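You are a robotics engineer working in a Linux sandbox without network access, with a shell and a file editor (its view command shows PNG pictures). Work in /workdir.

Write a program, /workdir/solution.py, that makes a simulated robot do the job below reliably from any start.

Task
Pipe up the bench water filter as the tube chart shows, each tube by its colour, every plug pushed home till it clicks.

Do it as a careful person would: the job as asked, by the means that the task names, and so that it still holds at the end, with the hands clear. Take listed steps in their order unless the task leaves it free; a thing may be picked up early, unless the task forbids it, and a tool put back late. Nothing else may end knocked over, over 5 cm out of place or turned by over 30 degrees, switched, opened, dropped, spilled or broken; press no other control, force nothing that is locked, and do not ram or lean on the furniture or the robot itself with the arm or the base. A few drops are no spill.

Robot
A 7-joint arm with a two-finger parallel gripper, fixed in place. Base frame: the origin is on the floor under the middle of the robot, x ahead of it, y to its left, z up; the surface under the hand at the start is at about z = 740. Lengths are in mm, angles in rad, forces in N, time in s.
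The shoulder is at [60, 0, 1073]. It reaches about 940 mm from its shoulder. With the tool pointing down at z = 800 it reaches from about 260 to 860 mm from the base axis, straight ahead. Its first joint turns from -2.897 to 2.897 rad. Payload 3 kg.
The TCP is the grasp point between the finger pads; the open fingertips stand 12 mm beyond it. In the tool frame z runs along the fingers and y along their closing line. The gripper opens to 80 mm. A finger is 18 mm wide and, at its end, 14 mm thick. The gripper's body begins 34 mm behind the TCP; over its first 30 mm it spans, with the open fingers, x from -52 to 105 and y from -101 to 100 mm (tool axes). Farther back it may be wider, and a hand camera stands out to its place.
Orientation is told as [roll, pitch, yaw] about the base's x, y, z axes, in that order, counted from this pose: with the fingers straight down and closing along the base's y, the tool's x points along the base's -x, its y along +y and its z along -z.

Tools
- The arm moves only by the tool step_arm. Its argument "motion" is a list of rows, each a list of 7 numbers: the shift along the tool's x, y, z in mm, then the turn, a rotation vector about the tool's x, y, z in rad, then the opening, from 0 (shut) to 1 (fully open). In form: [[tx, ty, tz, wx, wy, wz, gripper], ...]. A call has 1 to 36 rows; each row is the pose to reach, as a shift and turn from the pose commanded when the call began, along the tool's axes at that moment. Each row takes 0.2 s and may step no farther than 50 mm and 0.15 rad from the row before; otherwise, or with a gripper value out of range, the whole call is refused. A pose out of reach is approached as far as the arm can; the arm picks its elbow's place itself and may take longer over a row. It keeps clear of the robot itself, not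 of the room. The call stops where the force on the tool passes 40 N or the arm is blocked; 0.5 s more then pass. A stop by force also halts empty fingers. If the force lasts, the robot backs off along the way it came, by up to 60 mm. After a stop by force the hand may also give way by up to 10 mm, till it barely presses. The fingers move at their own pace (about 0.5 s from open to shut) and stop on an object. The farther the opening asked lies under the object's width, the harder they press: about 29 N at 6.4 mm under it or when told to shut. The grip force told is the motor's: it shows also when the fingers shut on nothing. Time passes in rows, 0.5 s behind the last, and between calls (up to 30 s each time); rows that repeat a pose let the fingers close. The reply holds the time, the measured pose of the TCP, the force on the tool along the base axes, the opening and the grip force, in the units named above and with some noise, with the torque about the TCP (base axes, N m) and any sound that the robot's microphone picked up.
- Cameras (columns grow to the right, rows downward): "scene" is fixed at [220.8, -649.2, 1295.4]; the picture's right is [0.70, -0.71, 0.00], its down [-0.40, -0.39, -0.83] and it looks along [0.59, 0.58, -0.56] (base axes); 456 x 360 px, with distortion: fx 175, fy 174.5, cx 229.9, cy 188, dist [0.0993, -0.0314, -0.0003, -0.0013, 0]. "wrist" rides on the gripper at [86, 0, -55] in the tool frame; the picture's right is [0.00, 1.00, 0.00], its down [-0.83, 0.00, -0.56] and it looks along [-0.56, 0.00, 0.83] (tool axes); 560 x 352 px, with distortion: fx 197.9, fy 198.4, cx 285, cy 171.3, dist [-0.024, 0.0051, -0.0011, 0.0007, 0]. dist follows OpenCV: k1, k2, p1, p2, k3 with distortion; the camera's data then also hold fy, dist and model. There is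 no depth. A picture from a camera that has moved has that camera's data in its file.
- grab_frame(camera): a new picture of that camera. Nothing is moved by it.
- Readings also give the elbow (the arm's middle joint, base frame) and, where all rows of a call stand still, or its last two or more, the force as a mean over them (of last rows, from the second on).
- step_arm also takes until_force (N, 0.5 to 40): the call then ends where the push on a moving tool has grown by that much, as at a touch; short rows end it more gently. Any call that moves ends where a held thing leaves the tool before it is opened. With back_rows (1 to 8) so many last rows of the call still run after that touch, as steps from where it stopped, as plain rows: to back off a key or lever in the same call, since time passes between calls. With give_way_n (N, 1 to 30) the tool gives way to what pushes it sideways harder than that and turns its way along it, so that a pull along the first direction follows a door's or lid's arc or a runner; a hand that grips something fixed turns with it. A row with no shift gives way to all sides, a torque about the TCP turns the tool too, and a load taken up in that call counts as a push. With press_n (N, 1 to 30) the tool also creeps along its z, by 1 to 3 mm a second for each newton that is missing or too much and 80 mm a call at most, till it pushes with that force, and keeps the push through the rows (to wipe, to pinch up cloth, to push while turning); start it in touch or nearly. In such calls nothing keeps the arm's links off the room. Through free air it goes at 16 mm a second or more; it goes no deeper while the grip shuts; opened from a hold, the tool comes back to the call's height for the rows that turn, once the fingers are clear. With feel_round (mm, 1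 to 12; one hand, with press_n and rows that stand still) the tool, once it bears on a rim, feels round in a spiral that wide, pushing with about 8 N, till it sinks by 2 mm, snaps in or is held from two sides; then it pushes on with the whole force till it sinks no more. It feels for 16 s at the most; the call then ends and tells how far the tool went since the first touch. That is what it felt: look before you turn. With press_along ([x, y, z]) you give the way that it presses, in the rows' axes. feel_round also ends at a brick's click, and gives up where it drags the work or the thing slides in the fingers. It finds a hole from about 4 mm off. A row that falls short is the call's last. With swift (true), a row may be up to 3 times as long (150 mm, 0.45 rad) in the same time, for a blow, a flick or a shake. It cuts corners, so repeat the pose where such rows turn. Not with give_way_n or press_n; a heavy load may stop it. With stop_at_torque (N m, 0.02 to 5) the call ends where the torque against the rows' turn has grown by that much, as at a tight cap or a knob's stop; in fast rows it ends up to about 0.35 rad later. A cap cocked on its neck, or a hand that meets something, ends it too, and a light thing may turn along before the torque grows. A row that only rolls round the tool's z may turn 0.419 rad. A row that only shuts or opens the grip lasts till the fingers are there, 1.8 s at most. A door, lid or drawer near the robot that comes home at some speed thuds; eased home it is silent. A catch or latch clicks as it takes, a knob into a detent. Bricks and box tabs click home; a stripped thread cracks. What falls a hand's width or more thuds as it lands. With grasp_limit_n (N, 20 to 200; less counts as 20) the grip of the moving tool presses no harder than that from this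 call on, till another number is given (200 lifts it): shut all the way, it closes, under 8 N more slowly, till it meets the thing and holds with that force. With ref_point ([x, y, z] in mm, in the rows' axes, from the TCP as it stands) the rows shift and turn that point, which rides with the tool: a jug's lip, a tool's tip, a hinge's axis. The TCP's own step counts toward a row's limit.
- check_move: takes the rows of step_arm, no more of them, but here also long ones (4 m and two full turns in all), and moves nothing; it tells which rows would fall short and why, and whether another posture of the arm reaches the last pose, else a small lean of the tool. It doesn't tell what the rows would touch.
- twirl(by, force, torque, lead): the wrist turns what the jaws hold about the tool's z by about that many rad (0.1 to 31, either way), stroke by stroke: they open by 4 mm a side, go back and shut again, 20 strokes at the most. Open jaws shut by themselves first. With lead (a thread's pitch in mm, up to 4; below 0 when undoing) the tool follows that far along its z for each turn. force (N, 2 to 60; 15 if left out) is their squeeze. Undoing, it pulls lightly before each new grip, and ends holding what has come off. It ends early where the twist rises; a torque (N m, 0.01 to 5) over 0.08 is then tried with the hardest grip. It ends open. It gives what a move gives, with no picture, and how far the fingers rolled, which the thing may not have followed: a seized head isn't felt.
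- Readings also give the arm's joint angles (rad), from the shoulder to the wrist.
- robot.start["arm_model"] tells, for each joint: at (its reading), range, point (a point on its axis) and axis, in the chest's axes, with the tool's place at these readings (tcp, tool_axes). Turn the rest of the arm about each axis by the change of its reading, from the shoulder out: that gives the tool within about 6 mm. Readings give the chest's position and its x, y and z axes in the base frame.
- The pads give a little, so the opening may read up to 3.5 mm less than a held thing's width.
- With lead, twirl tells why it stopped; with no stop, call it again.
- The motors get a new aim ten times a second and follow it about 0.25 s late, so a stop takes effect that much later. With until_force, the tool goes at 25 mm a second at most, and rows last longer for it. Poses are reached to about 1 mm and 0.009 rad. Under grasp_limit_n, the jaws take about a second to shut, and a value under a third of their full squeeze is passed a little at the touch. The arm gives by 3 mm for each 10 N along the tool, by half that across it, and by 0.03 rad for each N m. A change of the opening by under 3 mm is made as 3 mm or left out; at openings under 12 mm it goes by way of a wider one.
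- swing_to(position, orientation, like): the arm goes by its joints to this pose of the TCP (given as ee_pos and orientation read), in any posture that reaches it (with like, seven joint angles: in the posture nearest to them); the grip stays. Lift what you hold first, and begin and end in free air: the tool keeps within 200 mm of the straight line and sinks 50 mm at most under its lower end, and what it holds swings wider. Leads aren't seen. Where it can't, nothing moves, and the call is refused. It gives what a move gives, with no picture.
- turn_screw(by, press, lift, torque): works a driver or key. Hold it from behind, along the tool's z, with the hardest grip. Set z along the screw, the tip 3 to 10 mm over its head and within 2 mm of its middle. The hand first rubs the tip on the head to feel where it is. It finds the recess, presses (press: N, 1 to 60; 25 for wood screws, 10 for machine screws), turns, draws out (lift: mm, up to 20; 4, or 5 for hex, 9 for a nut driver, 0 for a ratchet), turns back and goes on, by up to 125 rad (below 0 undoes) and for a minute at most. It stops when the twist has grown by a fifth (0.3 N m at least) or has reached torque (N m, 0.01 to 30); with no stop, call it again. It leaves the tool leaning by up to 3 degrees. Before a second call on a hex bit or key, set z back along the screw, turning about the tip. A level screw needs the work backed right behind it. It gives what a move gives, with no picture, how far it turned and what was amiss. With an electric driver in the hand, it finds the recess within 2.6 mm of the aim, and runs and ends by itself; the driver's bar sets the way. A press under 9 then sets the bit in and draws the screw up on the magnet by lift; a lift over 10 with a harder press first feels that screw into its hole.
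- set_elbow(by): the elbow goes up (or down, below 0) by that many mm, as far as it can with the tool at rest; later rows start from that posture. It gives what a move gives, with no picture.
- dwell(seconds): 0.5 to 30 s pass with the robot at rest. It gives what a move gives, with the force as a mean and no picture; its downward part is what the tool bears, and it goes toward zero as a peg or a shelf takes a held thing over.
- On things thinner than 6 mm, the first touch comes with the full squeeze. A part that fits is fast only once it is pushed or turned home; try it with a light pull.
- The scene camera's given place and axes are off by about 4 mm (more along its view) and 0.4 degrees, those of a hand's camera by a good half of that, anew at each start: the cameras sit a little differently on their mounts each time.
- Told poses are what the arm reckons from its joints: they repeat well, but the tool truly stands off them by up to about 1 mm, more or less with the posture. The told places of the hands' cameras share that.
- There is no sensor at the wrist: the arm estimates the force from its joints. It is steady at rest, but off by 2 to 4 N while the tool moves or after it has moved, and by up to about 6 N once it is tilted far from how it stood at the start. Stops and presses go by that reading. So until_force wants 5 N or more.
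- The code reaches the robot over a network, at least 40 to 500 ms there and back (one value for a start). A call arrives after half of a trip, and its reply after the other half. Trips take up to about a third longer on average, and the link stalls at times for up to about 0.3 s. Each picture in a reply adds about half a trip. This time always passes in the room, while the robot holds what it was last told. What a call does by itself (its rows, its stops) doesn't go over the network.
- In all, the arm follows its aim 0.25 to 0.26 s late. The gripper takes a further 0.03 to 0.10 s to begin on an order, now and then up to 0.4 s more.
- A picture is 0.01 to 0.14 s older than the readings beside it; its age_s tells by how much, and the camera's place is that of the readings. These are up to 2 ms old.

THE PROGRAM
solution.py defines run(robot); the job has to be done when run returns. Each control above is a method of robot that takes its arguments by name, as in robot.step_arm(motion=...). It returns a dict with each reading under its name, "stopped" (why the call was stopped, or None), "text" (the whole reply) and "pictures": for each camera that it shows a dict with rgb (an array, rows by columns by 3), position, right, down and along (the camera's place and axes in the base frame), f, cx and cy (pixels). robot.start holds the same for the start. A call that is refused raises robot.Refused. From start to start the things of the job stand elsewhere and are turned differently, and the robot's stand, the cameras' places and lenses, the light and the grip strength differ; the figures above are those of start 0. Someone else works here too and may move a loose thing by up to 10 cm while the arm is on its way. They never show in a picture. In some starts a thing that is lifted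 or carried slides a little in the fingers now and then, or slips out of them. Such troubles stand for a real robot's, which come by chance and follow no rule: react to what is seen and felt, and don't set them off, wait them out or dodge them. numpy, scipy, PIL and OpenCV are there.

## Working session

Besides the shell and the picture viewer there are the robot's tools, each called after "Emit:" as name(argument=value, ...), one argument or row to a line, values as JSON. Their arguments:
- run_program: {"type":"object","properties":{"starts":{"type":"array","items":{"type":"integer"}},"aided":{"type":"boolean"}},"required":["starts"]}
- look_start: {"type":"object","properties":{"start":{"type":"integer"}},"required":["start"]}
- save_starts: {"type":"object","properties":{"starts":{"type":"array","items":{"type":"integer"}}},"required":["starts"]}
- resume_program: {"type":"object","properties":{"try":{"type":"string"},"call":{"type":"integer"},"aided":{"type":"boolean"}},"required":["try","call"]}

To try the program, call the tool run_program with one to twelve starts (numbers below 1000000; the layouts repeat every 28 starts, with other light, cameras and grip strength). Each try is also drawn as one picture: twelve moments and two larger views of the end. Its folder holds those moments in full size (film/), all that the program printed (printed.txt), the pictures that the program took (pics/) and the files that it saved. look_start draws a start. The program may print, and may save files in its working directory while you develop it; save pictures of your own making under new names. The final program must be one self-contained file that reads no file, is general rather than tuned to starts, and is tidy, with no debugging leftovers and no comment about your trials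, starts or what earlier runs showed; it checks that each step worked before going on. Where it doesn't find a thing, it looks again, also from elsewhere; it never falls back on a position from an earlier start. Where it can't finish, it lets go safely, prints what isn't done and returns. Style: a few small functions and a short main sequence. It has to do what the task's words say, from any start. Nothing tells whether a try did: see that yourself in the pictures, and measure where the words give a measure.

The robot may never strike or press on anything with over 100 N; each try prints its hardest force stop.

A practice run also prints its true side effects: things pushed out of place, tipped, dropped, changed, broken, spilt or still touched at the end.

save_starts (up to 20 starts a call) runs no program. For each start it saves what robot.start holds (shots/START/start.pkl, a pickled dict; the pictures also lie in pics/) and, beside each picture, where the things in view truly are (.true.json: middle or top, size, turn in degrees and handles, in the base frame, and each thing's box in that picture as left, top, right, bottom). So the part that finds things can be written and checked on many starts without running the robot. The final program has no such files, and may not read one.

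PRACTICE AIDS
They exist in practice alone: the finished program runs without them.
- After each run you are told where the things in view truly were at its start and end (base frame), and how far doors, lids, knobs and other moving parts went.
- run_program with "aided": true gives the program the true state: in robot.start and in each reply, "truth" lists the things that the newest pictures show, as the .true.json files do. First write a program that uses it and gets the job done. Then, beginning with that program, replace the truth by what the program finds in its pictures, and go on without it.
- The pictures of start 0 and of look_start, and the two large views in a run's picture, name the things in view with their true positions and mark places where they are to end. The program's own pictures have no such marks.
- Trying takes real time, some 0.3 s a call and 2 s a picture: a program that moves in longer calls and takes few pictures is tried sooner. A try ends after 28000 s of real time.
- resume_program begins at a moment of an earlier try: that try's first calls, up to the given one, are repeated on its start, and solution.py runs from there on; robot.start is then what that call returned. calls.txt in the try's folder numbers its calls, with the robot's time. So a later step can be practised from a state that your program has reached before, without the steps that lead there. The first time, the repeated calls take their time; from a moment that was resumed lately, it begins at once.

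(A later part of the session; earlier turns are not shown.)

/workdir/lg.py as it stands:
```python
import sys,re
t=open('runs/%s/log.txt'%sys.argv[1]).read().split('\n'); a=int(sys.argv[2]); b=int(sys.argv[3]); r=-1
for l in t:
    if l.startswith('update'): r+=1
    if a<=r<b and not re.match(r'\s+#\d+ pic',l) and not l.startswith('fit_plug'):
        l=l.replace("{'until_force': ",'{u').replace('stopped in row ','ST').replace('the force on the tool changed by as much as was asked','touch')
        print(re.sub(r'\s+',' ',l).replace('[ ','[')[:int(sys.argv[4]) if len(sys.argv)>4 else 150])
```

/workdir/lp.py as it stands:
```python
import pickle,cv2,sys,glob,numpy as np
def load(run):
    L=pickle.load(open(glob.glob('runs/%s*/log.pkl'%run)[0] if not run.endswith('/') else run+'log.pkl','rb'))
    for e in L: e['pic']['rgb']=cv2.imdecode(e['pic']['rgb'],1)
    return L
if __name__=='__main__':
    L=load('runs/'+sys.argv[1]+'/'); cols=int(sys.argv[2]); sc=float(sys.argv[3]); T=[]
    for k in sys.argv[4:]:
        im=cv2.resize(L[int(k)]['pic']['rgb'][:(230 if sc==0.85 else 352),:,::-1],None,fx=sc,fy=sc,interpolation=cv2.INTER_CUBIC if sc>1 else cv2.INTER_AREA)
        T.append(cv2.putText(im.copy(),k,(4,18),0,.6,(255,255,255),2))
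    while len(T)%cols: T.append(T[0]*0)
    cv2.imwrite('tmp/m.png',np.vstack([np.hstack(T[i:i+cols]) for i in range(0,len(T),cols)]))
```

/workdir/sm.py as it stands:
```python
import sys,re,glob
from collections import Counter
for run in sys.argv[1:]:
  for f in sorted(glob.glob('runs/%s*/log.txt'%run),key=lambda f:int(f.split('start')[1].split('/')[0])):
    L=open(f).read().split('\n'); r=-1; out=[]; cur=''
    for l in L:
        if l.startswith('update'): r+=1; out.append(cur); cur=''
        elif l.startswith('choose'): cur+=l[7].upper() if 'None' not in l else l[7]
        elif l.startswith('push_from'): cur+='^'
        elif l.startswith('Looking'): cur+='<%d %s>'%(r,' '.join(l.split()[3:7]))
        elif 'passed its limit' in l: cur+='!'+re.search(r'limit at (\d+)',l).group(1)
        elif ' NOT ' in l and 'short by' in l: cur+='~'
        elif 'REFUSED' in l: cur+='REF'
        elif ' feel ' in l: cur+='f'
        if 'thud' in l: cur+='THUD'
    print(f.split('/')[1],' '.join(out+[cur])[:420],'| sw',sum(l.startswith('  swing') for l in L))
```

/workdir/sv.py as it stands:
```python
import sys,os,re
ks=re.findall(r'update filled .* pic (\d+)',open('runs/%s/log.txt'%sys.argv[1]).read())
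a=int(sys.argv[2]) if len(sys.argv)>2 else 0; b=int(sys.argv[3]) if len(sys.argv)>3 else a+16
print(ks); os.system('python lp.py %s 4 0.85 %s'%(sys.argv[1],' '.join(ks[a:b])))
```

Emit:
run_program(
  starts=[9,10,12,13,14,15,16,17,18,19],
  aided=true,
)

```text
start 9: the program ran to its end; ended at 505 s after 254 calls; force stops 0; side effects: none; picture: runs/022_start9/film.png
truly, at the start (base frame, mm): red tube middle [260.0, 360.0, 746.0]; red tube plug middle [309.0, 453.0, 748.0], turned -57.0 degrees; red tube plug middle [362.0, 381.0, 749.0], turned -48.0 degrees; yellow tube middle [341.0, 317.0, 744.0]; yellow tube plug middle [344.0, 426.0, 748.0], turned -32.0 degrees; yellow tube plug middle [437.0, 368.0, 748.0], turned -32.0 degrees; green tube middle [397.0, 207.0, 744.0]; green tube plug middle [464.0, 294.0, 748.0], turned -68.0 degrees; green tube plug middle [506.0, 192.0, 748.0], turned -67.0 degrees; blue tube middle [632.0, 34.0, 744.0]; blue tube plug middle [588.0, 134.0, 748.0], turned -7.0 degrees; blue tube plug middle [698.0, 121.0, 748.0], turned -7.0 degrees
truly, at the end (base frame, mm): red tube middle [367.0, 386.0, 772.0]; red tube plug middle [368.0, 510.0, 780.0], turned -45.0 degrees; red tube plug middle [491.0, 388.0, 780.0], turned -45.0 degrees; yellow tube middle [407.0, 344.0, 770.0]; yellow tube plug middle [413.0, 465.0, 780.0], turned -45.0 degrees; yellow tube plug middle [529.0, 349.0, 780.0], turned -46.0 degrees; green tube middle [447.0, 305.0, 768.0]; green tube plug middle [451.0, 427.0, 780.0], turned -44.0 degrees; green tube plug middle [568.0, 310.0, 780.0], turned -45.0 degrees; blue tube middle [562.0, 183.0, 769.0]; blue tube plug middle [607.0, 272.0, 780.0], turned -45.0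 degrees; blue tube plug middle [651.0, 227.0, 780.0], turned -45.0 degrees
All eight plugs have clicked home. | setbacks 0 shifts 2 behind 0

start 10: the program ran to its end; ended at 596 s after 294 calls; force stops 0; side effects: none; picture: runs/022_start10/film.png
truly, at the start (base frame, mm): red tube middle [270.0, 370.0, 746.0]; red tube plug middle [333.0, 452.0, 748.0], turned -68.0 degrees; red tube plug middle [371.0, 382.0, 748.0], turned -53.0 degrees; yellow tube middle [340.0, 347.0, 744.0]; yellow tube plug middle [394.0, 443.0, 748.0], turned -61.0 degrees; yellow tube plug middle [450.0, 346.0, 748.0], turned -60.0 degrees; green tube middle [423.0, 178.0, 744.0]; green tube plug middle [474.0, 275.0, 748.0], turned -58.0 degrees; green tube plug middle [532.0, 181.0, 748.0], turned -58.0 degrees; blue tube middle [571.0, 115.0, 744.0]; blue tube plug middle [617.0, 215.0, 748.0], turned -55.0 degrees; blue tube plug middle [680.0, 125.0, 748.0], turned -55.0 degrees
truly, at the end (base frame, mm): red tube middle [367.0, 385.0, 772.0]; red tube plug middle [368.0, 510.0, 780.0], turned -44.0 degrees; red tube plug middle [491.0, 388.0, 780.0], turned -45.0 degrees; yellow tube middle [407.0, 344.0, 770.0]; yellow tube plug middle [413.0, 465.0, 780.0], turned -44.0 degrees; yellow tube plug middle [529.0, 349.0, 780.0], turned -45.0 degrees; green tube middle [446.0, 305.0, 767.0]; green tube plug middle [451.0, 427.0, 780.0], turned -45.0 degrees; green tube plug middle [568.0, 310.0, 780.0], turned -45.0 degrees; blue tube middle [562.0, 182.0, 769.0]; blue tube plug middle [607.0, 272.0, 780.0], turned -45.0 degrees; blue tube plug middle [651.0, 227.0, 780.0], turned -44.0 degrees
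All eight plugs have clicked home. | setbacks 0 shifts 4 behind 0

start 12: the program ran to its end; ended at 591 s after 288 calls; force stops 0; side effects: none; picture: runs/022_start12/film.png
truly, at the start (base frame, mm): red tube middle [259.0, 407.0, 744.0]; red tube plug middle [320.0, 497.0, 748.0], turned -64.0 degrees; red tube plug middle [368.0, 398.0, 748.0], turned -64.0 degrees; yellow tube middle [467.0, 150.0, 746.0]; yellow tube plug middle [493.0, 252.0, 748.0], turned -46.0 degrees; yellow tube plug middle [563.0, 193.0, 748.0], turned -36.0 degrees; green tube middle [520.0, 91.0, 744.0]; green tube plug middle [525.0, 202.0, 748.0], turned -32.0 degrees; green tube plug middle [616.0, 141.0, 748.0], turned -32.0 degrees; blue tube middle [762.0, -15.0, 744.0]; blue tube plug middle [729.0, 89.0, 748.0], turned -13.0 degrees; blue tube plug middle [836.0, 65.0, 748.0], turned -12.0 degrees
truly, at the end (base frame, mm): red tube middle [438.0, 315.0, 772.0]; red tube plug middle [439.0, 439.0, 780.0], turned -45.0 degrees; red tube plug middle [561.0, 317.0, 780.0], turned -45.0 degrees; yellow tube middle [478.0, 273.0, 770.0]; yellow tube plug middle [484.0, 395.0, 780.0], turned -45.0 degrees; yellow tube plug middle [599.0, 279.0, 780.0], turned -46.0 degrees; green tube middle [517.0, 235.0, 767.0]; green tube plug middle [522.0, 356.0, 780.0], turned -45.0 degrees; green tube plug middle [639.0, 239.0, 780.0], turned -45.0 degrees; blue tube middle [632.0, 112.0, 770.0]; blue tube plug middle [677.0, 201.0, 780.0], turned -46.0 degrees; blue tube plug middle [722.0, 156.0, 780.0], turned -45.0 degrees
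All eight plugs have clicked home. | setbacks 0 shifts 4 behind 0

start 13: the program ran to its end; ended at 764 s after 317 calls; force stops 0; side effects: none; picture: runs/022_start13/film.png
truly, at the start (base frame, mm): red tube middle [235.0, 519.0, 744.0]; red tube plug middle [344.0, 528.0, 748.0], turned -55.0 degrees; yellow tube middle [363.0, 379.0, 744.0]; yellow tube plug middle [429.0, 467.0, 748.0], turned -68.0 degrees; yellow tube plug middle [471.0, 365.0, 748.0], turned -68.0 degrees; green tube middle [530.0, 191.0, 747.0]; green tube plug middle [470.0, 271.0, 748.0], turned 6.0 degrees; green tube plug middle [537.0, 293.0, 748.0], turned 26.0 degrees; blue tube middle [577.0, 107.0, 744.0]; blue tube plug middle [641.0, 186.0, 748.0], turned -71.0 degrees; blue tube plug middle [683.0, 111.0, 748.0], turned -59.0 degrees
truly, at the end (base frame, mm): red tube middle [403.0, 421.0, 772.0]; red tube plug middle [404.0, 545.0, 780.0], turned -45.0 degrees; red tube plug middle [526.0, 423.0, 780.0], turned -45.0 degrees; yellow tube middle [442.0, 380.0, 770.0]; yellow tube plug middle [448.0, 500.0, 780.0], turned -45.0 degrees; yellow tube plug middle [564.0, 385.0, 780.0], turned -45.0 degrees; green tube middle [482.0, 340.0, 767.0]; green tube plug middle [487.0, 462.0, 780.0], turned -45.0 degrees; green tube plug middle [604.0, 345.0, 780.0], turned -45.0 degrees; blue tube middle [597.0, 218.0, 768.0]; blue tube plug middle [642.0, 307.0, 780.0], turned -45.0 degrees; blue tube plug middle [687.0, 262.0, 780.0], turned -45.0 degrees
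All eight plugs have clicked home. | setbacks 0 shifts 5 behind 1

start 14: the program ran to its end; ended at 518 s after 255 calls; force stops 0; side effects: none; picture: runs/022_start14/film.png
truly, at the start (base frame, mm): red tube middle [342.0, 195.0, 744.0]; red tube plug middle [311.0, 300.0, 749.0], turned -14.0 degrees; red tube plug middle [418.0, 273.0, 748.0], turned -14.0 degrees; yellow tube middle [354.0, 334.0, 745.0]; yellow tube plug middle [403.0, 427.0, 748.0], turned -60.0 degrees; yellow tube plug middle [459.0, 333.0, 748.0], turned -59.0 degrees; green tube middle [507.0, 93.0, 744.0]; green tube plug middle [492.0, 201.0, 748.0], turned -23.0 degrees; green tube plug middle [594.0, 159.0, 748.0], turned -23.0 degrees; blue tube middle [642.0, 33.0, 744.0]; blue tube plug middle [687.0, 132.0, 748.0], turned -55.0 degrees
truly, at the end (base frame, mm): red tube middle [438.0, 315.0, 773.0]; red tube plug middle [439.0, 439.0, 780.0], turned -45.0 degrees; red tube plug middle [561.0, 317.0, 780.0], turned -46.0 degrees; yellow tube middle [480.0, 276.0, 772.0]; yellow tube plug middle [484.0, 394.0, 780.0], turned -45.0 degrees; yellow tube plug middle [600.0, 279.0, 780.0], turned -45.0 degrees; green tube middle [517.0, 235.0, 767.0]; green tube plug middle [522.0, 356.0, 780.0], turned -45.0 degrees; green tube plug middle [639.0, 239.0, 780.0], turned -45.0 degrees; blue tube middle [632.0, 112.0, 769.0]; blue tube plug middle [677.0, 201.0, 780.0], turned -45.0 degrees; blue tube plug middle [722.0, 156.0, 780.0], turned -45.0 degrees
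All eight plugs have clicked home. | setbacks 0 shifts 2 behind 0

start 15: the program ran to its end; ended at 736 s after 314 calls; force stops 0; side effects: none; picture: runs/022_start15/film.png
truly, at the start (base frame, mm): red tube middle [255.0, 423.0, 744.0]; red tube plug middle [324.0, 507.0, 748.0], turned -69.0 degrees; red tube plug middle [363.0, 404.0, 748.0], turned -69.0 degrees; yellow tube middle [384.0, 217.0, 744.0]; yellow tube plug middle [401.0, 326.0, 748.0], turned -39.0 degrees; yellow tube plug middle [486.0, 256.0, 748.0], turned -39.0 degrees; green tube middle [536.0, 138.0, 744.0]; green tube plug middle [558.0, 245.0, 748.0], turned -42.0 degrees; green tube plug middle [640.0, 172.0, 748.0], turned -42.0 degrees; blue tube middle [471.0, 62.0, 745.0]; blue tube plug middle [540.0, 150.0, 749.0], turned -68.0 degrees; blue tube plug middle [579.0, 42.0, 748.0], turned -69.0 degrees
truly, at the end (base frame, mm): red tube middle [438.0, 315.0, 773.0]; red tube plug middle [439.0, 439.0, 780.0], turned -45.0 degrees; red tube plug middle [561.0, 317.0, 780.0], turned -45.0 degrees; yellow tube middle [478.0, 273.0, 770.0]; yellow tube plug middle [484.0, 394.0, 780.0], turned -45.0 degrees; yellow tube plug middle [599.0, 279.0, 780.0], turned -46.0 degrees; green tube middle [517.0, 234.0, 768.0]; green tube plug middle [522.0, 356.0, 780.0], turned -44.0 degrees; green tube plug middle [639.0, 239.0, 780.0], turned -45.0 degrees; blue tube middle [632.0, 111.0, 771.0]; blue tube plug middle [677.0, 201.0, 780.0], turned -46.0 degrees; blue tube plug middle [722.0, 156.0, 780.0], turned -45.0 degrees
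All eight plugs have clicked home. | setbacks 0 shifts 5 behind 0

start 16: the program ran to its end; ended at 650 s after 289 calls; force stops 0; side effects: none; picture: runs/022_start16/film.png
truly, at the start (base frame, mm): red tube middle [290.0, 341.0, 744.0]; red tube plug middle [312.0, 449.0, 748.0], turned -42.0 degrees; red tube plug middle [394.0, 375.0, 748.0], turned -42.0 degrees; yellow tube middle [541.0, 147.0, 746.0]; yellow tube plug middle [497.0, 244.0, 748.0], turned -7.0 degrees; green tube middle [561.0, 130.0, 744.0]; green tube plug middle [565.0, 240.0, 748.0], turned -32.0 degrees; blue tube middle [737.0, 17.0, 744.0]; blue tube plug middle [731.0, 127.0, 748.0], turned -27.0 degrees; blue tube plug middle [829.0, 77.0, 748.0], turned -27.0 degrees
truly, at the end (base frame, mm): red tube middle [473.0, 350.0, 774.0]; red tube plug middle [474.0, 474.0, 780.0], turned -45.0 degrees; red tube plug middle [597.0, 352.0, 780.0], turned -45.0 degrees; yellow tube middle [512.0, 308.0, 774.0]; yellow tube plug middle [634.0, 313.0, 780.0], turned 134.0 degrees; yellow tube plug middle [519.0, 430.0, 780.0], turned 136.0 degrees; green tube middle [552.0, 270.0, 769.0]; green tube plug middle [557.0, 392.0, 780.0], turned -45.0 degrees; green tube plug middle [674.0, 274.0, 780.0], turned -45.0 degrees; blue tube middle [668.0, 147.0, 769.0]; blue tube plug middle [713.0, 236.0, 780.0], turned -45.0 degrees; blue tube plug middle [757.0, 192.0, 780.0], turned -45.0 degrees
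All eight plugs have clicked home. | setbacks 0 shifts 4 behind 0

start 17: the program ran to its end; ended at 679 s after 289 calls; force stops 0; side effects: none; picture: runs/022_start17/film.png
truly, at the start (base frame, mm): red tube middle [285.0, 467.0, 744.0]; red tube plug middle [358.0, 548.0, 748.0], turned -72.0 degrees; red tube plug middle [392.0, 443.0, 748.0], turned -72.0 degrees; yellow tube middle [454.0, 224.0, 746.0]; yellow tube plug middle [500.0, 317.0, 748.0], turned -57.0 degrees; yellow tube plug middle [554.0, 252.0, 748.0], turned -44.0 degrees; green tube middle [456.0, 288.0, 744.0]; green tube plug middle [481.0, 393.0, 748.0], turned -45.0 degrees; green tube plug middle [562.0, 319.0, 748.0], turned -44.0 degrees; blue tube middle [676.0, 40.0, 744.0]; blue tube plug middle [665.0, 148.0, 748.0], turned -24.0 degrees; blue tube plug middle [765.0, 103.0, 748.0], turned -24.0 degrees
truly, at the end (base frame, mm): red tube middle [438.0, 386.0, 772.0]; red tube plug middle [439.0, 510.0, 780.0], turned -45.0 degrees; red tube plug middle [561.0, 388.0, 780.0], turned -45.0 degrees; yellow tube middle [478.0, 344.0, 770.0]; yellow tube plug middle [484.0, 465.0, 780.0], turned -44.0 degrees; yellow tube plug middle [600.0, 349.0, 780.0], turned -45.0 degrees; green tube middle [517.0, 305.0, 767.0]; green tube plug middle [522.0, 427.0, 780.0], turned -45.0 degrees; green tube plug middle [639.0, 310.0, 780.0], turned -45.0 degrees; blue tube middle [632.0, 183.0, 768.0]; blue tube plug middle [677.0, 272.0, 780.0], turned -45.0 degrees; blue tube plug middle [722.0, 227.0, 780.0], turned -45.0 degrees
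All eight plugs have clicked home. | setbacks 0 shifts 4 behind 0

start 18: the program ran to its end; ended at 508 s after 253 calls; force stops 0; side effects: none; picture: runs/022_start18/film.png
truly, at the start (base frame, mm): red tube middle [278.0, 336.0, 744.0]; red tube plug middle [294.0, 444.0, 748.0], turned -39.0 degrees; red tube plug middle [380.0, 375.0, 748.0], turned -39.0 degrees; yellow tube middle [305.0, 220.0, 745.0]; yellow tube plug middle [276.0, 330.0, 749.0], turned -15.0 degrees; yellow tube plug middle [399.0, 288.0, 748.0], turned -26.0 degrees; green tube middle [418.0, 148.0, 744.0]; green tube plug middle [436.0, 256.0, 748.0], turned -40.0 degrees; green tube plug middle [521.0, 186.0, 748.0], turned -40.0 degrees; blue tube middle [558.0, 2.0, 744.0]; blue tube plug middle [557.0, 112.0, 748.0], turned -30.0 degrees; blue tube plug middle [652.0, 57.0, 748.0], turned -30.0 degrees
truly, at the end (base frame, mm): red tube middle [332.0, 350.0, 772.0]; red tube plug middle [333.0, 474.0, 780.0], turned -45.0 degrees; red tube plug middle [455.0, 352.0, 780.0], turned -45.0 degrees; yellow tube middle [372.0, 309.0, 770.0]; yellow tube plug middle [378.0, 430.0, 780.0], turned -45.0 degrees; yellow tube plug middle [493.0, 314.0, 780.0], turned -46.0 degrees; green tube middle [411.0, 270.0, 768.0]; green tube plug middle [416.0, 392.0, 780.0], turned -45.0 degrees; green tube plug middle [533.0, 274.0, 780.0], turned -45.0 degrees; blue tube middle [526.0, 147.0, 770.0]; blue tube plug middle [571.0, 236.0, 780.0], turned -45.0 degrees; blue tube plug middle [616.0, 191.0, 780.0], turned -45.0 degrees
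All eight plugs have clicked home. | setbacks 0 shifts 2 behind 0

start 19: the program ran to its end; ended at 1284 s after 633 calls; force stops 2, the hardest at 40 N; side effects: none; picture: runs/022_start19/film.png
truly, at the start (base frame, mm): red tube middle [293.0, 224.0, 743.0]; red tube plug middle [373.0, 298.0, 748.0], turned -17.0 degrees; yellow tube middle [322.0, 362.0, 745.0]; yellow tube plug middle [385.0, 447.0, 748.0], turned -65.0 degrees; yellow tube plug middle [431.0, 347.0, 748.0], turned -65.0 degrees; green tube middle [477.0, 126.0, 744.0]; green tube plug middle [477.0, 235.0, 748.0], turned -31.0 degrees; green tube plug middle [572.0, 179.0, 748.0], turned -30.0 degrees; blue tube middle [563.0, 29.0, 744.0]; blue tube plug middle [604.0, 131.0, 748.0], turned -52.0 degrees; blue tube plug middle [671.0, 44.0, 748.0], turned -52.0 degrees
truly, at the end (base frame, mm): red tube middle [426.0, 300.0, 759.0]; red tube plug middle [483.0, 280.0, 749.0], turned -116.0 degrees; red tube plug middle [526.0, 352.0, 780.0], turned -45.0 degrees; yellow tube middle [440.0, 312.0, 770.0]; yellow tube plug middle [564.0, 314.0, 780.0], turned -46.0 degrees; green tube middle [482.0, 270.0, 766.0]; green tube plug middle [486.0, 391.0, 780.0], turned -44.0 degrees; green tube plug middle [604.0, 274.0, 780.0], turned -46.0 degrees; blue tube middle [563.0, 29.0, 744.0]
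Not home: red (port 1 from the left), blue (port 7 from the left), blue (port 8 from the left) | setbacks 26 shifts 31 behind 0
```

```bash
cd /workdir; python sm.py 022
```

```text
022_start9  r y Gf G Y Y Rf R B B  | sw 13
022_start10  r y y Gf G Yf Y R R b Bf Bf  | sw 13
022_start12  r r y G G Y Y R R b Bf B  | sw 11
022_start13  r r y y g Gf G Y Y^ Rf R B Bf  | sw 9
022_start14  r y Gf Gf Y Yf R R B B  | sw 13
022_start15  r r y y b G Gf Y Yf R Rf B B  | sw 15
022_start16  r r y y G Gf Yf Y Rf R Bf B  | sw 6
022_start17  r y y g G G Y Y R Rf B B  | sw 9
022_start18 ~~ y r G G Y~ Yf R R Bf B  | sw 13
022_start19  r r y Gf G!40 Yf Y Rf r<8 tube slipped out or> r<9 tube slipped out or> r<10 tube slipped out or> r<11 tube slipped out or> r<12 tube slipped out or> r<13 tube slipped out or> r<14 tube slipped out or> r<15 tube slipped out or> r<16 tube slipped out or> r<17 tube slipped out or> r<18 tube slipped out or> r<19 lies under the fingers> r<20 lies under the fingers> r r<22 tube slipped out or> r<23 tube slipped out or> r | sw 18
```

```bash
cd /workdir && python sv.py 022_start19 0 16 >/dev/null; cp tmp/m.png tmp/m1.png; python sv.py 022_start16 0 16 > /dev/null; python lg.py 022_start19 0 10 200 | grep "update\|plan_shift\|NOT\|ST\|SETB" | cut -c1-200 | tail -32
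```

```text
plan_shift ([-291.2 55.96 13.5 ], [-265.44 369.03 110. ], -0.709, -1.254)
 #35 t74 to [-265.4 369. 14. ] at [-265.4 367.3 13.1] F [0.8 -0.1 0.7] w 5.2 29.8 {u6} ST10: touch; t 
update filled [] pic 11 g (-140,-25,8,0.3) (-113,-131,8,0.3) | y (-93,97,8,-0.3) (-55,200,8,-0.4) | r (-158,300,8,-0.4) (-167,357,8,-0.9) | b (-125,-182,8,-0.1) (-139,-291,9,-0.1)
plan_shift ([-270.69 392.57 13.5 ], [-260.68 415.5 110. ], 1.623, 2.148)
update filled [] pic 14 g (-140,-25,8,0.3) (-113,-132,8,0.3) | y (-93,97,8,-0.3) (-55,200,8,-0.4) | r (-118,379,8,0.1) (-152,432,9,-0.4) | b (-125,-182,8,-0.1) (-139,-291,9,-0.1)
plan_shift ([-191.96 192.14 13.5 ], [-255.63 205.5 110. ], 1.407, 1.765)
 #74 t164 to [-255.6 205.5 14. ] at [-255. 205.5 13.6] F [0.6 0.7 0. ] w 5.2 30.6 {u6} ST10: touch; t 
update filled [] pic 17 g (-140,-25,8,0.3) (-113,-131,8,0.3) | y (-132,133,8,-0.2) (-144,286,8,0.3) | r (-118,379,8,0.1) (-152,432,8,-0.4) | b (-125,-182,8,-0.1) (-139,-291,9,-0.1)
 #96 t212 to [-24.7 83. 46.6] at [-32.3 83.2 45.1] F [1.2 0.4 0.5] w 15.2 29.9 {u8} ST7: touch 
 #97 t215 feel press to [-32.3 83.2 45.1] at [-23.3 82.5 46. ] F [1.4 -0.1 -1.1] w 15.2 29.8 ST4: it sank and bears again, or is held from two sides; the commanded pose is now the measured one 
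update filled [2] pic 22 g (-128,-67,9,-0.9) | y (-132,133,8,-0.2) (-144,286,8,0.3) | r (-118,379,8,0.1) (-152,432,8,-0.4) | b (-125,-182,9,-0.1) (-139,-291,10,-0.1)
 #115 t249 to [-123.6 -72.6 15. ] at [-123.3 -73.2 14.7] F [0.8 0.5 1.1] w 15.5 29.5 ST1: the force on the tool passed its limit at 40 N (the readi 
update filled [2, 5] pic 27 y (-132,133,8,-0.2) (-144,286,8,0.3) | r (-118,379,8,0.1) (-152,433,8,-0.4) | b (-125,-182,9,-0.1) (-138,-291,9,-0.1)
 #144 t310 to [-24.5 -27. 46.6] at [-32.2 -26.9 46.4] F [2.3 -0.6 0.9] w 15.2 29.8 {u8} ST8: touch 
 #145 t314 feel press to [-32.2 -26.9 46.4] at [-23.3 -27.1 47.8] F [1.8 -0.9 1.1] w 15.2 29.8 ST4: it sank and bears again, or is held from two sides; the commanded pose is now the measured one 
update filled [2, 4, 5] pic 32 y (-144,129,9,1.0) | r (-118,378,9,0.1) (-152,432,9,-0.4) | b (-125,-182,9,-0.1) (-139,-291,9,-0.1)
 #168 t361 to [-24.4 137. 45.6] at [-28.3 136.9 46. ] F [5.1 1. 0.4] w 15.5 29.7 {u8} ST9: touch 
update filled [1, 2, 4, 5] pic 37 r (-118,378,9,0.1) (-152,432,9,-0.4) | b (-125,-182,9,-0.1) (-139,-291,9,-0.1)
 #192 t422 to [-25. 27. 47.] at [-33.2 27.3 46.5] F [0.8 -0.5 -0.4] w 15.2 30.3 {u8} ST8: touch 
 #193 t426 feel press to [-33.2 27.3 46.5] at [-23.8 26.7 47.9] F [0.4 -0.6 -0.2] w 15.2 30.0 ST4: it sank and bears again, or is held from two sides; the commanded pose is now the measured one 
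update filled [1, 2, 3, 4, 5] pic 42 r(under y) (-64,102,9,-0.1 B) | b (-125,-182,9,-0.1) (-139,-291,9,-0.1)
plan_shift ([-88.12 103.39 13.5 ], [-148.91 167.96 32. ], -0.063, 0.900)
 #211 t462 to [-148.9 103.4 32. ] at [-116.3 103.5 33.1] F [1.5 -0.5 -0.1] w 5.2 30.4 {u10} ST4: touch 
SETBACK in shift the tube slipped out or is caught
 #214 t470 to [-116.8 103.5 115. ] at [-115.1 102.9 80.9] F [7.4 -1.3 -3.5] w 30.0 0.1 {u8} ST9: touch 
 #221 t482 to [-130. -200. 260.] at [-124.2 -200.4 259.4] F [1.3 -0.4 0.9] w 54.8 0.0 NOT [0.9 0.2 -0.7 2.1 0.1 1. -0.7]
update filled [1, 2, 3, 4, 5] pic 45 r(under y) (-42,79,9,-0.4 B) | b (-125,-182,9,-0.1) (-138,-291,9,-0.1)
plan_shift ([-101.05 102.54 13.5 ], [-198.6 131.36 32. ], -0.587, 0.713)
 #230 t500 to [-198.6 102.5 32. ] at [-122.9 102.8 32.1] F [4.2 0.1 1. ] w 5.2 29.9 {u10} ST3: touch 
 #231 t502 to [-122.9 102.8 14. ] at [-120.7 103.4 16.2] F [6.6 -0.4 2.5] w 5.2 29.9 {u6} ST2: touch 
SETBACK in shift the tube slipped out or is caught
 #233 t507 to [-121.7 103.4 115. ] at [-119.9 101.5 59.5] F [6.6 -1.4 -1.8] w 27.8 0.1 {u8} ST6: touch 
```

View /workdir/tmp/m1.png

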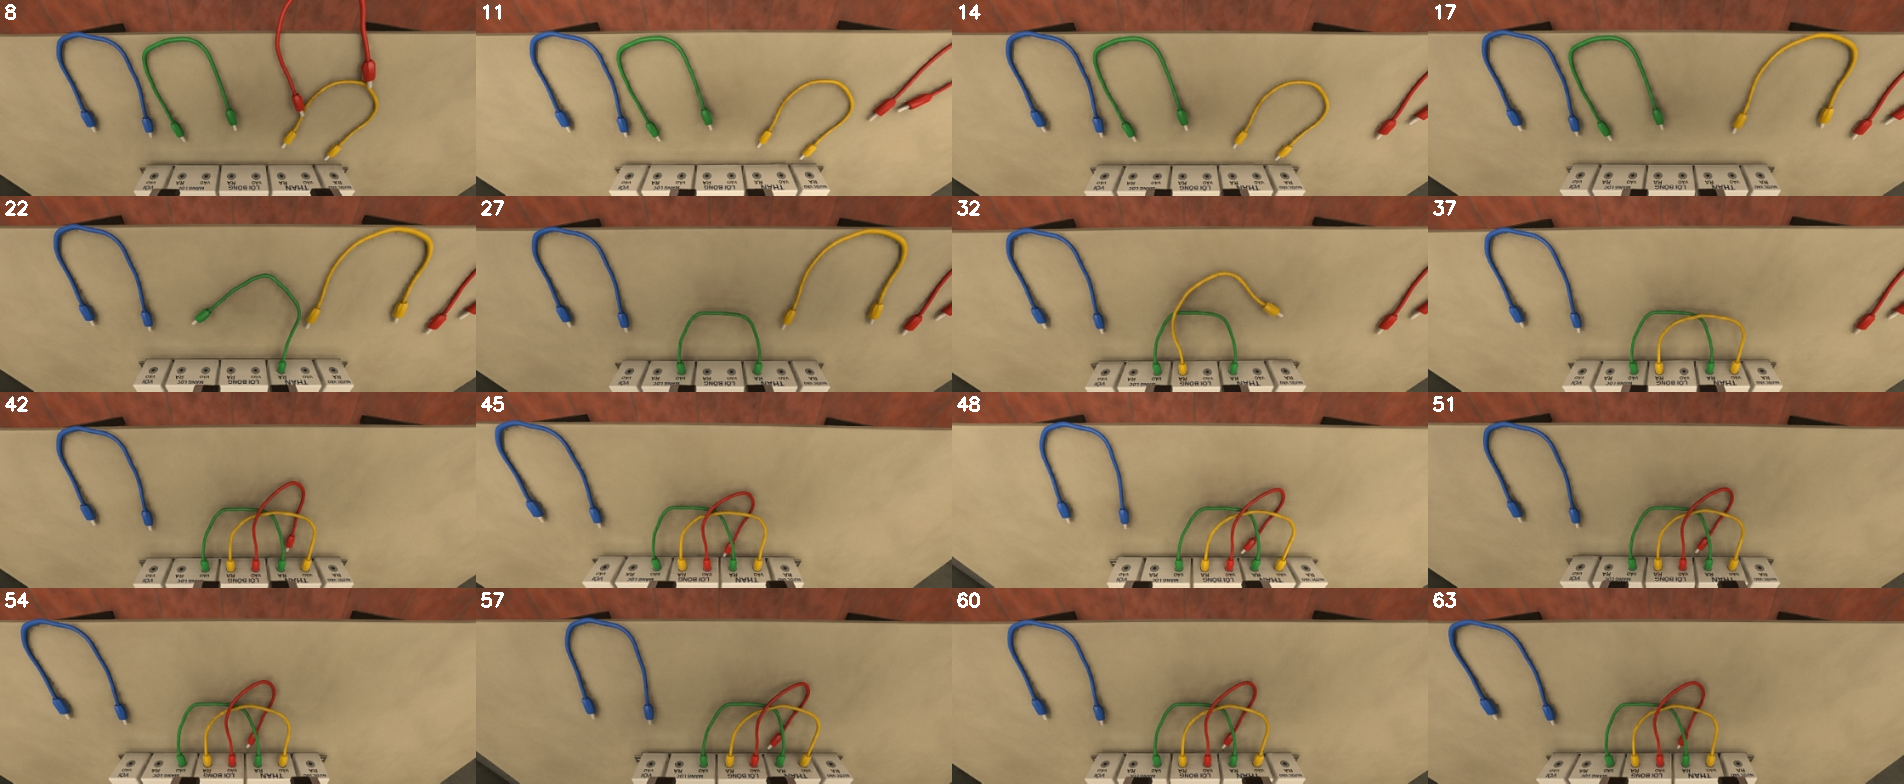

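View /workdir/tmp/m.png

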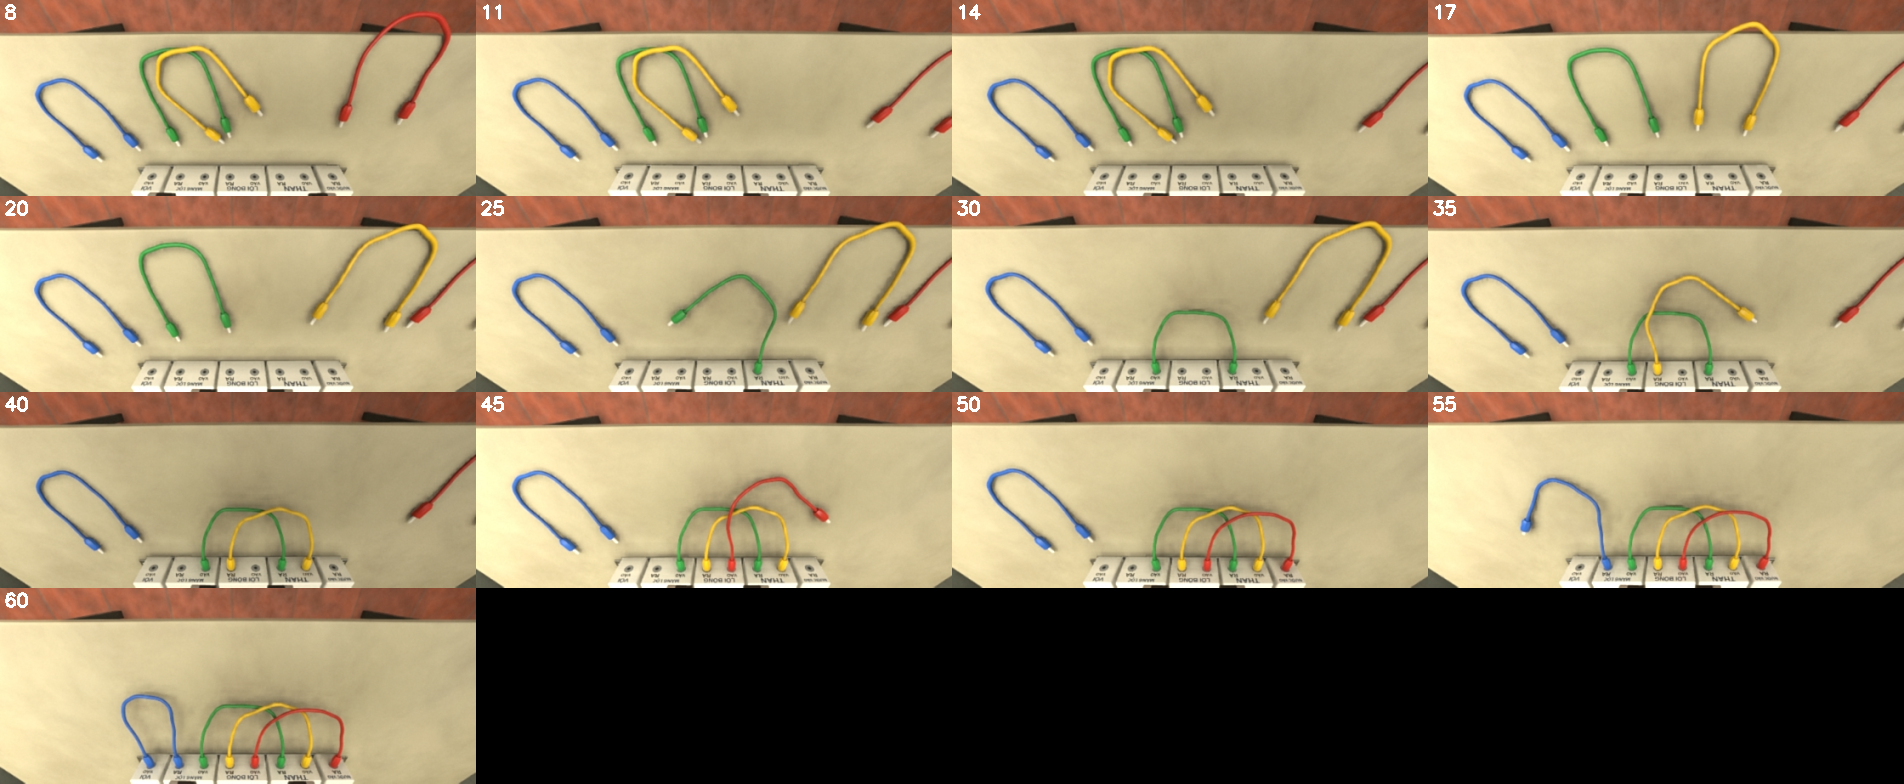

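```bash
cd /workdir && cat src/plan.py
```

```text
FINGERS_DOWN = np.diag([-1.0, 1.0, -1.0])
GRIP_OFFSET = np.array([6.0, 0.0, 7.0])
TILT = 0.26
BERTH_X, CLEAR_X = -135.0, -180.0
SHIFT_Z, DRAG_Z = 110.0, 32.0
INNER_REACH = 345.0


class Setback(Exception):
    """A step did not work out; the bench has to be looked at anew."""


def hand_axes(yaw, tilt):
    """The tool's axes with the fingers down, leaning forward by tilt."""
    return Rotation.from_euler("xyz", [0, -tilt, yaw]).as_matrix() @ FINGERS_DOWN


def block(xs, ys, zs):
    return np.stack(np.meshgrid(xs, ys, zs), -1).reshape(-1, 3)


HAND = np.vstack([block([-9, 9], np.arange(-30, 31, 10), [12]), block([-9, 9], np.arange(-45, 46, 10), [-15]),
                  block([-20, 0, 20], np.arange(-100, 101, 10), [-34, -50, -65]),
                  block([-52, -36], [-15, 0, 15], [-45, -65]), block([60, 80, 105], [-30, -10, 10, 30], [-40, -65])])


def clearance(position, axes, filled):
    """The gap between the hand and the filter, the chart and the plugs in their ports."""
    boxes = [((0, -230, -50), (200, 230, 81)), ((215, -300, -50), (500, 300, 290))]
    boxes += [((-31, PORT_Y[k] - 8, -50), (0, PORT_Y[k] + 8, PORT_Z + 8)) for k in filled]
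    low, high = np.array(boxes).transpose(1, 0, 2)
    spots = (position + HAND @ axes.T)[:, None]
    return np.maximum(low - spots, spots - high).max(2).min()


def clutter(views, colour, spots):
    """How surely something lies at each spot: a tube of one other colour shows there in all views."""
    shown = np.array([[view.sample(view.maps[name], spots) for name in HUES] for view in views])
    anything = np.nan_to_num(shown.max(1), nan=1.0).min(0)
    other = np.nan_to_num(shown[:, [name != colour for name in HUES]], nan=0.5).mean(0).max(0)
    return ramp(anything, 0.3, 0.7) * ramp(other, 0.5, 0.7)


def plan_grasp(views, colour, plug, filled):
    """The grasp (cost, position, axes, opening) that disturbs the least; None where the hand has no room."""
    level = turn_about_z(plug[3])
    position = plug[:3] + plug_axes(plug) @ GRIP_OFFSET
    position[2] = max(position[2] - 1, 15)
    tilts = [tilt for tilt in (TILT + np.clip(plug[4], -0.08, 0.08), 0.31, 0.36)
             if clearance(position, hand_axes(plug[3], tilt), filled) > 3]
    if not tilts or abs(plug[3]) > 2 or plug[4] > 0.22:
        return None
    xs, ys, zs = np.arange(-10, 34, 2.0), np.arange(-40, 41, 2.0), np.arange(-13, 36, 2.0)
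    spots = position + points(xs[:, None, None], ys[None, :, None], zs[None, None, :]) @ level.T
    taken = clutter(views, colour, spots)
    above = taken[:, abs(ys) < 6][..., zs > 0].max((1, 2)).mean()
    beside = taken[xs < 13].max(2).mean(0)
    options = []
    for opening, aside in (32, 0), (26, 0), (32, 4), (32, -4), (26, 2), (26, -2):
        under = beside[(abs(ys - aside) > opening / 2 - 1) & (abs(ys - aside) < opening / 2 + 16)].sum()
        between = beside[abs(ys - aside) <= opening / 2 - 1].sum()
        cost = 0.3 * under + 1.2 * between + 5 * above + 0.02 * (32 - opening) + 0.03 * abs(aside)
        options.append((cost, position + aside * level[:, 1], hand_axes(plug[3], tilts[0]), opening))
    return cheapest(options)


def cheapest(options):
    return min(options, key=lambda option: option[0])


def lay_out(chart):
    """(colour, ports in the order of plugging, berth) for the tubes, from the middle of the filter outwards.

    A tube is a spring: with its inner plug home, it lays the other one beyond the loops that are there already.
    Its berth is the y at which its inner plug can wait without being in the way of the tubes before it.
    """
    pairs = [[port for port, name in enumerate(chart) if name == colour] for colour in HUES]
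    taken, order = {1: -np.inf, -1: -np.inf}, []
    for pair in sorted(pairs, key=lambda pair: abs(PORT_Y[pair].mean())):
        side = 1 if PORT_Y[pair].mean() > 0 else -1
        ports = pair[::-side]
        inner, outer = side * PORT_Y[ports]
        berth = max(taken[side] + 60, inner + 55)
        taken = {side: max(berth + TUBE_SPAN, outer), -side: max(taken[-side], -inner)}
        order.append((chart[pair[0]], ports, side * berth))
    return order


class Tube:
    """What the views show of one tube: its loose plugs, the inner one first, and its course from a loose end on."""

    def __init__(self, views, colour, ports, berth, filled):
        self.colour, self.ports, self.berth = colour, ports, berth
        self.side = np.sign(PORT_Y[ports[1]] - PORT_Y[ports[0]])
        self.free = [port for port in ports if port not in filled]
        self.whole = len(self.free) == 2
        found = find_plugs(views, colour) if self.free else []
        self.plugs = [plug for plug, sure in found if sure][:len(self.free)]
        left = turn_about_z(np.angle(sum(np.exp(1j * plug[3]) for plug in self.plugs)))[:, 1]
        self.plugs.sort(key=lambda plug: self.side * plug[:3] @ left)
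        starts = self.plugs + [home_pose(port) for port in ports if port in filled] + [plug for plug, _ in found]
        self.path = trace_tube(views, colour, starts[0]) if starts else None
        if not self.plugs and not self.whole:
            self.path = self.path[::-1] + (0, 0, 0, np.pi)

    def outline(self):
        """Spots (x, y) along the tube and its plugs."""
        ends = [self.path[k, :2] + reach * turn_about_z(self.path[k, 3])[:2, 0]
                for k, sign in ((0, 1), (-1, -1)) for reach in sign * np.array([12, 24, 36])]
        return np.vstack([self.path[:, :2], ends])

    def distance(self, spot):
        return np.linalg.norm(self.outline() - spot[:2], axis=1).min()

    def reaches_into(self, ys, front):
        """Whether some part lies ahead of x = front and between, or close to, these two y."""
        x, y = self.outline().T
        return ((x > front) & (y > min(ys) - 30) & (y < max(ys) + 30)).any()

    def encloses(self, spot):
        """Whether the tube is piped up and its loop lies round or over a spot."""
        loop = np.vstack([[0, self.path[0, 1]], self.path[:, :2], [0, self.path[-1, 1]]]).astype(np.float32)
        return not self.free and cv2.pointPolygonTest(loop, (float(spot[0]), float(spot[1])), True) > -10


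class Planner:
    """Keeps the state of the job and decides, from the latest views, what to do next."""

    def __init__(self, chart, base):
        self.chart, self.order, self.base = chart, lay_out(chart), base
        self.filled, self.misses, self.moves = set(), [], Counter()
        self.views, self.tubes = [], []

    def update(self, views):
        self.views = views
        gaps = {port: plug_in_port(views, self.chart[port], port) for port in self.filled}
        self.filled = {port for port, gap in gaps.items() if gap is not None and gap < 5}
        self.tubes = [Tube(views, *entry, self.filled) for entry in self.order]

    def others(self, tube):
        return [other for other in self.tubes if other is not tube and other.path is not None]

    def nearest_x(self, y):
        """How far back the hand can come at this y before the arm meets itself."""
        return self.base[0] + np.sqrt(max(INNER_REACH ** 2 - (y - self.base[1]) ** 2, 0))

    def missed(self, spot):
        return sum(np.linalg.norm(spot[:2] - miss[:2]) < 10 for miss in self.misses)

    def buried(self, plug):
        return any(tube.encloses(plug[:3] + PLUG_SHOULDER * turn_about_z(plug[3])[:, 0]) for tube in self.tubes)

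    def lies_on(self, upper, lower):
        """Whether one tube crosses over another: its colour breaks the other's course."""
        def hides(front, back):
            spots = np.linspace(back.path[:-1, :3], back.path[1:, :3], 4)
            shown = np.array([view.sample(view.maps[front.colour], spots) for view in self.views])
            return (np.nansum(shown, 0) / np.maximum(np.isfinite(shown).sum(0), 2)).max()

        return hides(upper, lower) > max(0.2, hides(lower, upper))

    def plug_to_take(self, tube):
        """The tube's next plug, if it is free to be taken and its partner will come to lie in the open."""
        if len(tube.plugs) < len(tube.free):
            return None
        plug, partner = tube.plugs[0], tube.plugs[-1]
        if tube.whole:
            aside = tube.side * (partner[1] - PORT_Y[tube.ports[0]])
            badly_placed = aside < 125 or aside - partner[0] < 240 or abs(plug[3] + partner[3]) > 1.8
            if self.buried(plug) or self.buried(partner) or (badly_placed and self.moves[tube.colour] < 2):
                return None
        elif self.buried(plug) and any(self.lies_on(other, tube) for other in self.others(tube) if not other.free):
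            return None
        grasp = plan_grasp(self.views, tube.colour, plug, self.filled)
        return plug if grasp and grasp[0] + 0.7 * self.missed(plug) < 1.2 + 0.2 * self.moves[tube.colour] else None

    def in_the_way(self, tube, ys, front):
        """The loose tube that has to be moved before this one is lifted and brought between two y; or None."""
        for other in self.others(tube):
            later = other.whole and self.tubes.index(other) > self.tubes.index(tube)
            if later and self.moves[other.colour] < 2 and (self.lies_on(other, tube) or other.reaches_into(ys, front)):
                if not self.lies_on(tube, other) or self.moves[tube.colour]:
                    return self.before_berthing(other)
        return None

    def before_berthing(self, tube):
        return self.in_the_way(tube, (tube.berth, tube.berth + tube.side * TUBE_SPAN), -np.inf) or tube

    def choose(self, tube):
        """(tube, plug): the plug to connect next, or None with a tube that has to be moved first."""
        if tube.path is None:
            raise Setback(f"the {tube.colour} tube is not in sight")
        plug = self.plug_to_take(tube)
        if tube.whole:
            other = self.in_the_way(tube, PORT_Y[tube.ports], CLEAR_X)
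            if other or plug is None:
                return other or self.before_berthing(tube), None
        elif plug is None:
            return self.in_the_way(tube, tube.path[[0, 5], 1], CLEAR_X) or tube, None
        return tube, plug

    def resting_place(self, tube):
        """A pose (x, y, yaw) for the tube's next plug at which it stays put; a little different each time."""
        change = (0, 1, -1)[self.moves[tube.colour] % 3]
        if tube.whole:
            return np.array([BERTH_X, tube.berth + 25 * change * tube.side, 0])
        side = np.sign(PORT_Y[tube.free[0]] - PORT_Y[tube.ports].mean())
        bend = np.array([-130, PORT_Y[tube.ports].sum() - PORT_Y[tube.free[0]] + 20 * side, 0])
        yaw = side * (0.9 + 0.2 * change)
        return bend + turn_about_z(yaw) @ (107, 90 * side, yaw)

    def hold_on_tube(self, tube, best, reach, turn):
        """The freest pose for the hand on the tube, within reach of the best step along it, that leaves the wrist this turn."""
        shown = blend(self.views, [view.maps[tube.colour] for view in self.views], tube.colour, tube.path[:, :3], 0)
        options = []
        for k in range(max(best - reach, 2), best + reach + 1):
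            x, y, z, heading = tube.path[k]
            position = np.array([x, y, z + 2 if x < TABLE_EDGE_X - 35 else max(z + 4, 13.5)])
            gap = min([other.distance(position) for other in self.others(tube)] + [50])
            cost = 0.15 * abs(k - best) + 3 * ramp(gap, 35, 10) + 3 * ramp(self.nearest_x(y) - x, 0, 15) + self.missed(position)
            for tilt in 0, 0.25:
                axes = hand_axes(wrapped(heading + turn / 2 - 0.5, np.pi) - turn / 2 + 0.5, tilt)
                if shown[k] > 0.5 and clearance(position, axes, self.filled) > 5:
                    options.append((cost + tilt, position, axes))
        if not options:
            raise Setback(f"the {tube.colour} tube cannot be taken")
        return cheapest(options)[1:]

    def plan_shift(self, tube):
        """The hand's pose on a tube and its poses on the way to the tube's resting place: up, back, then across."""
        (*rest, yaw), path = self.resting_place(tube), tube.path
        if tube.whole:
            end, best, reach = (path[0] + path[-1])[:3] / 2, TUBE_STEPS // 2, 14
            heading = np.arctan2(*(end - path[best, :3])[1::-1])
            low = any(self.lies_on(other, tube) or other.encloses(end) for other in self.others(tube) if not other.whole)
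            rest = np.add((CLEAR_X, rest[1] + 30 * tube.side) if low else rest, (0, tube.side * TUBE_SPAN / 2))
        else:
            end, best, reach, heading, low = path[0, :3], 3, 10, path[3, 3], True
        turn = np.clip(wrapped(yaw - heading), -1.3, 1.3)
        position, axes = self.hold_on_tube(tube, best, reach, turn)
        goal = rest + (turn_about_z(turn) @ (position - end) - 8 * turn_about_z(yaw)[:, 0])[:2]
        height, corner = max(DRAG_Z, position[2]) if low else SHIFT_Z, (min(position[0], goal[0]), position[1])
        across = [((max(x, self.nearest_x(y)), y, height), turn_about_z(angle) @ axes)
                  for x, y, angle in np.linspace((*corner, 0), (*goal, turn), 4)]
        return position, axes, [((*position[:2], height), axes)] + across
```

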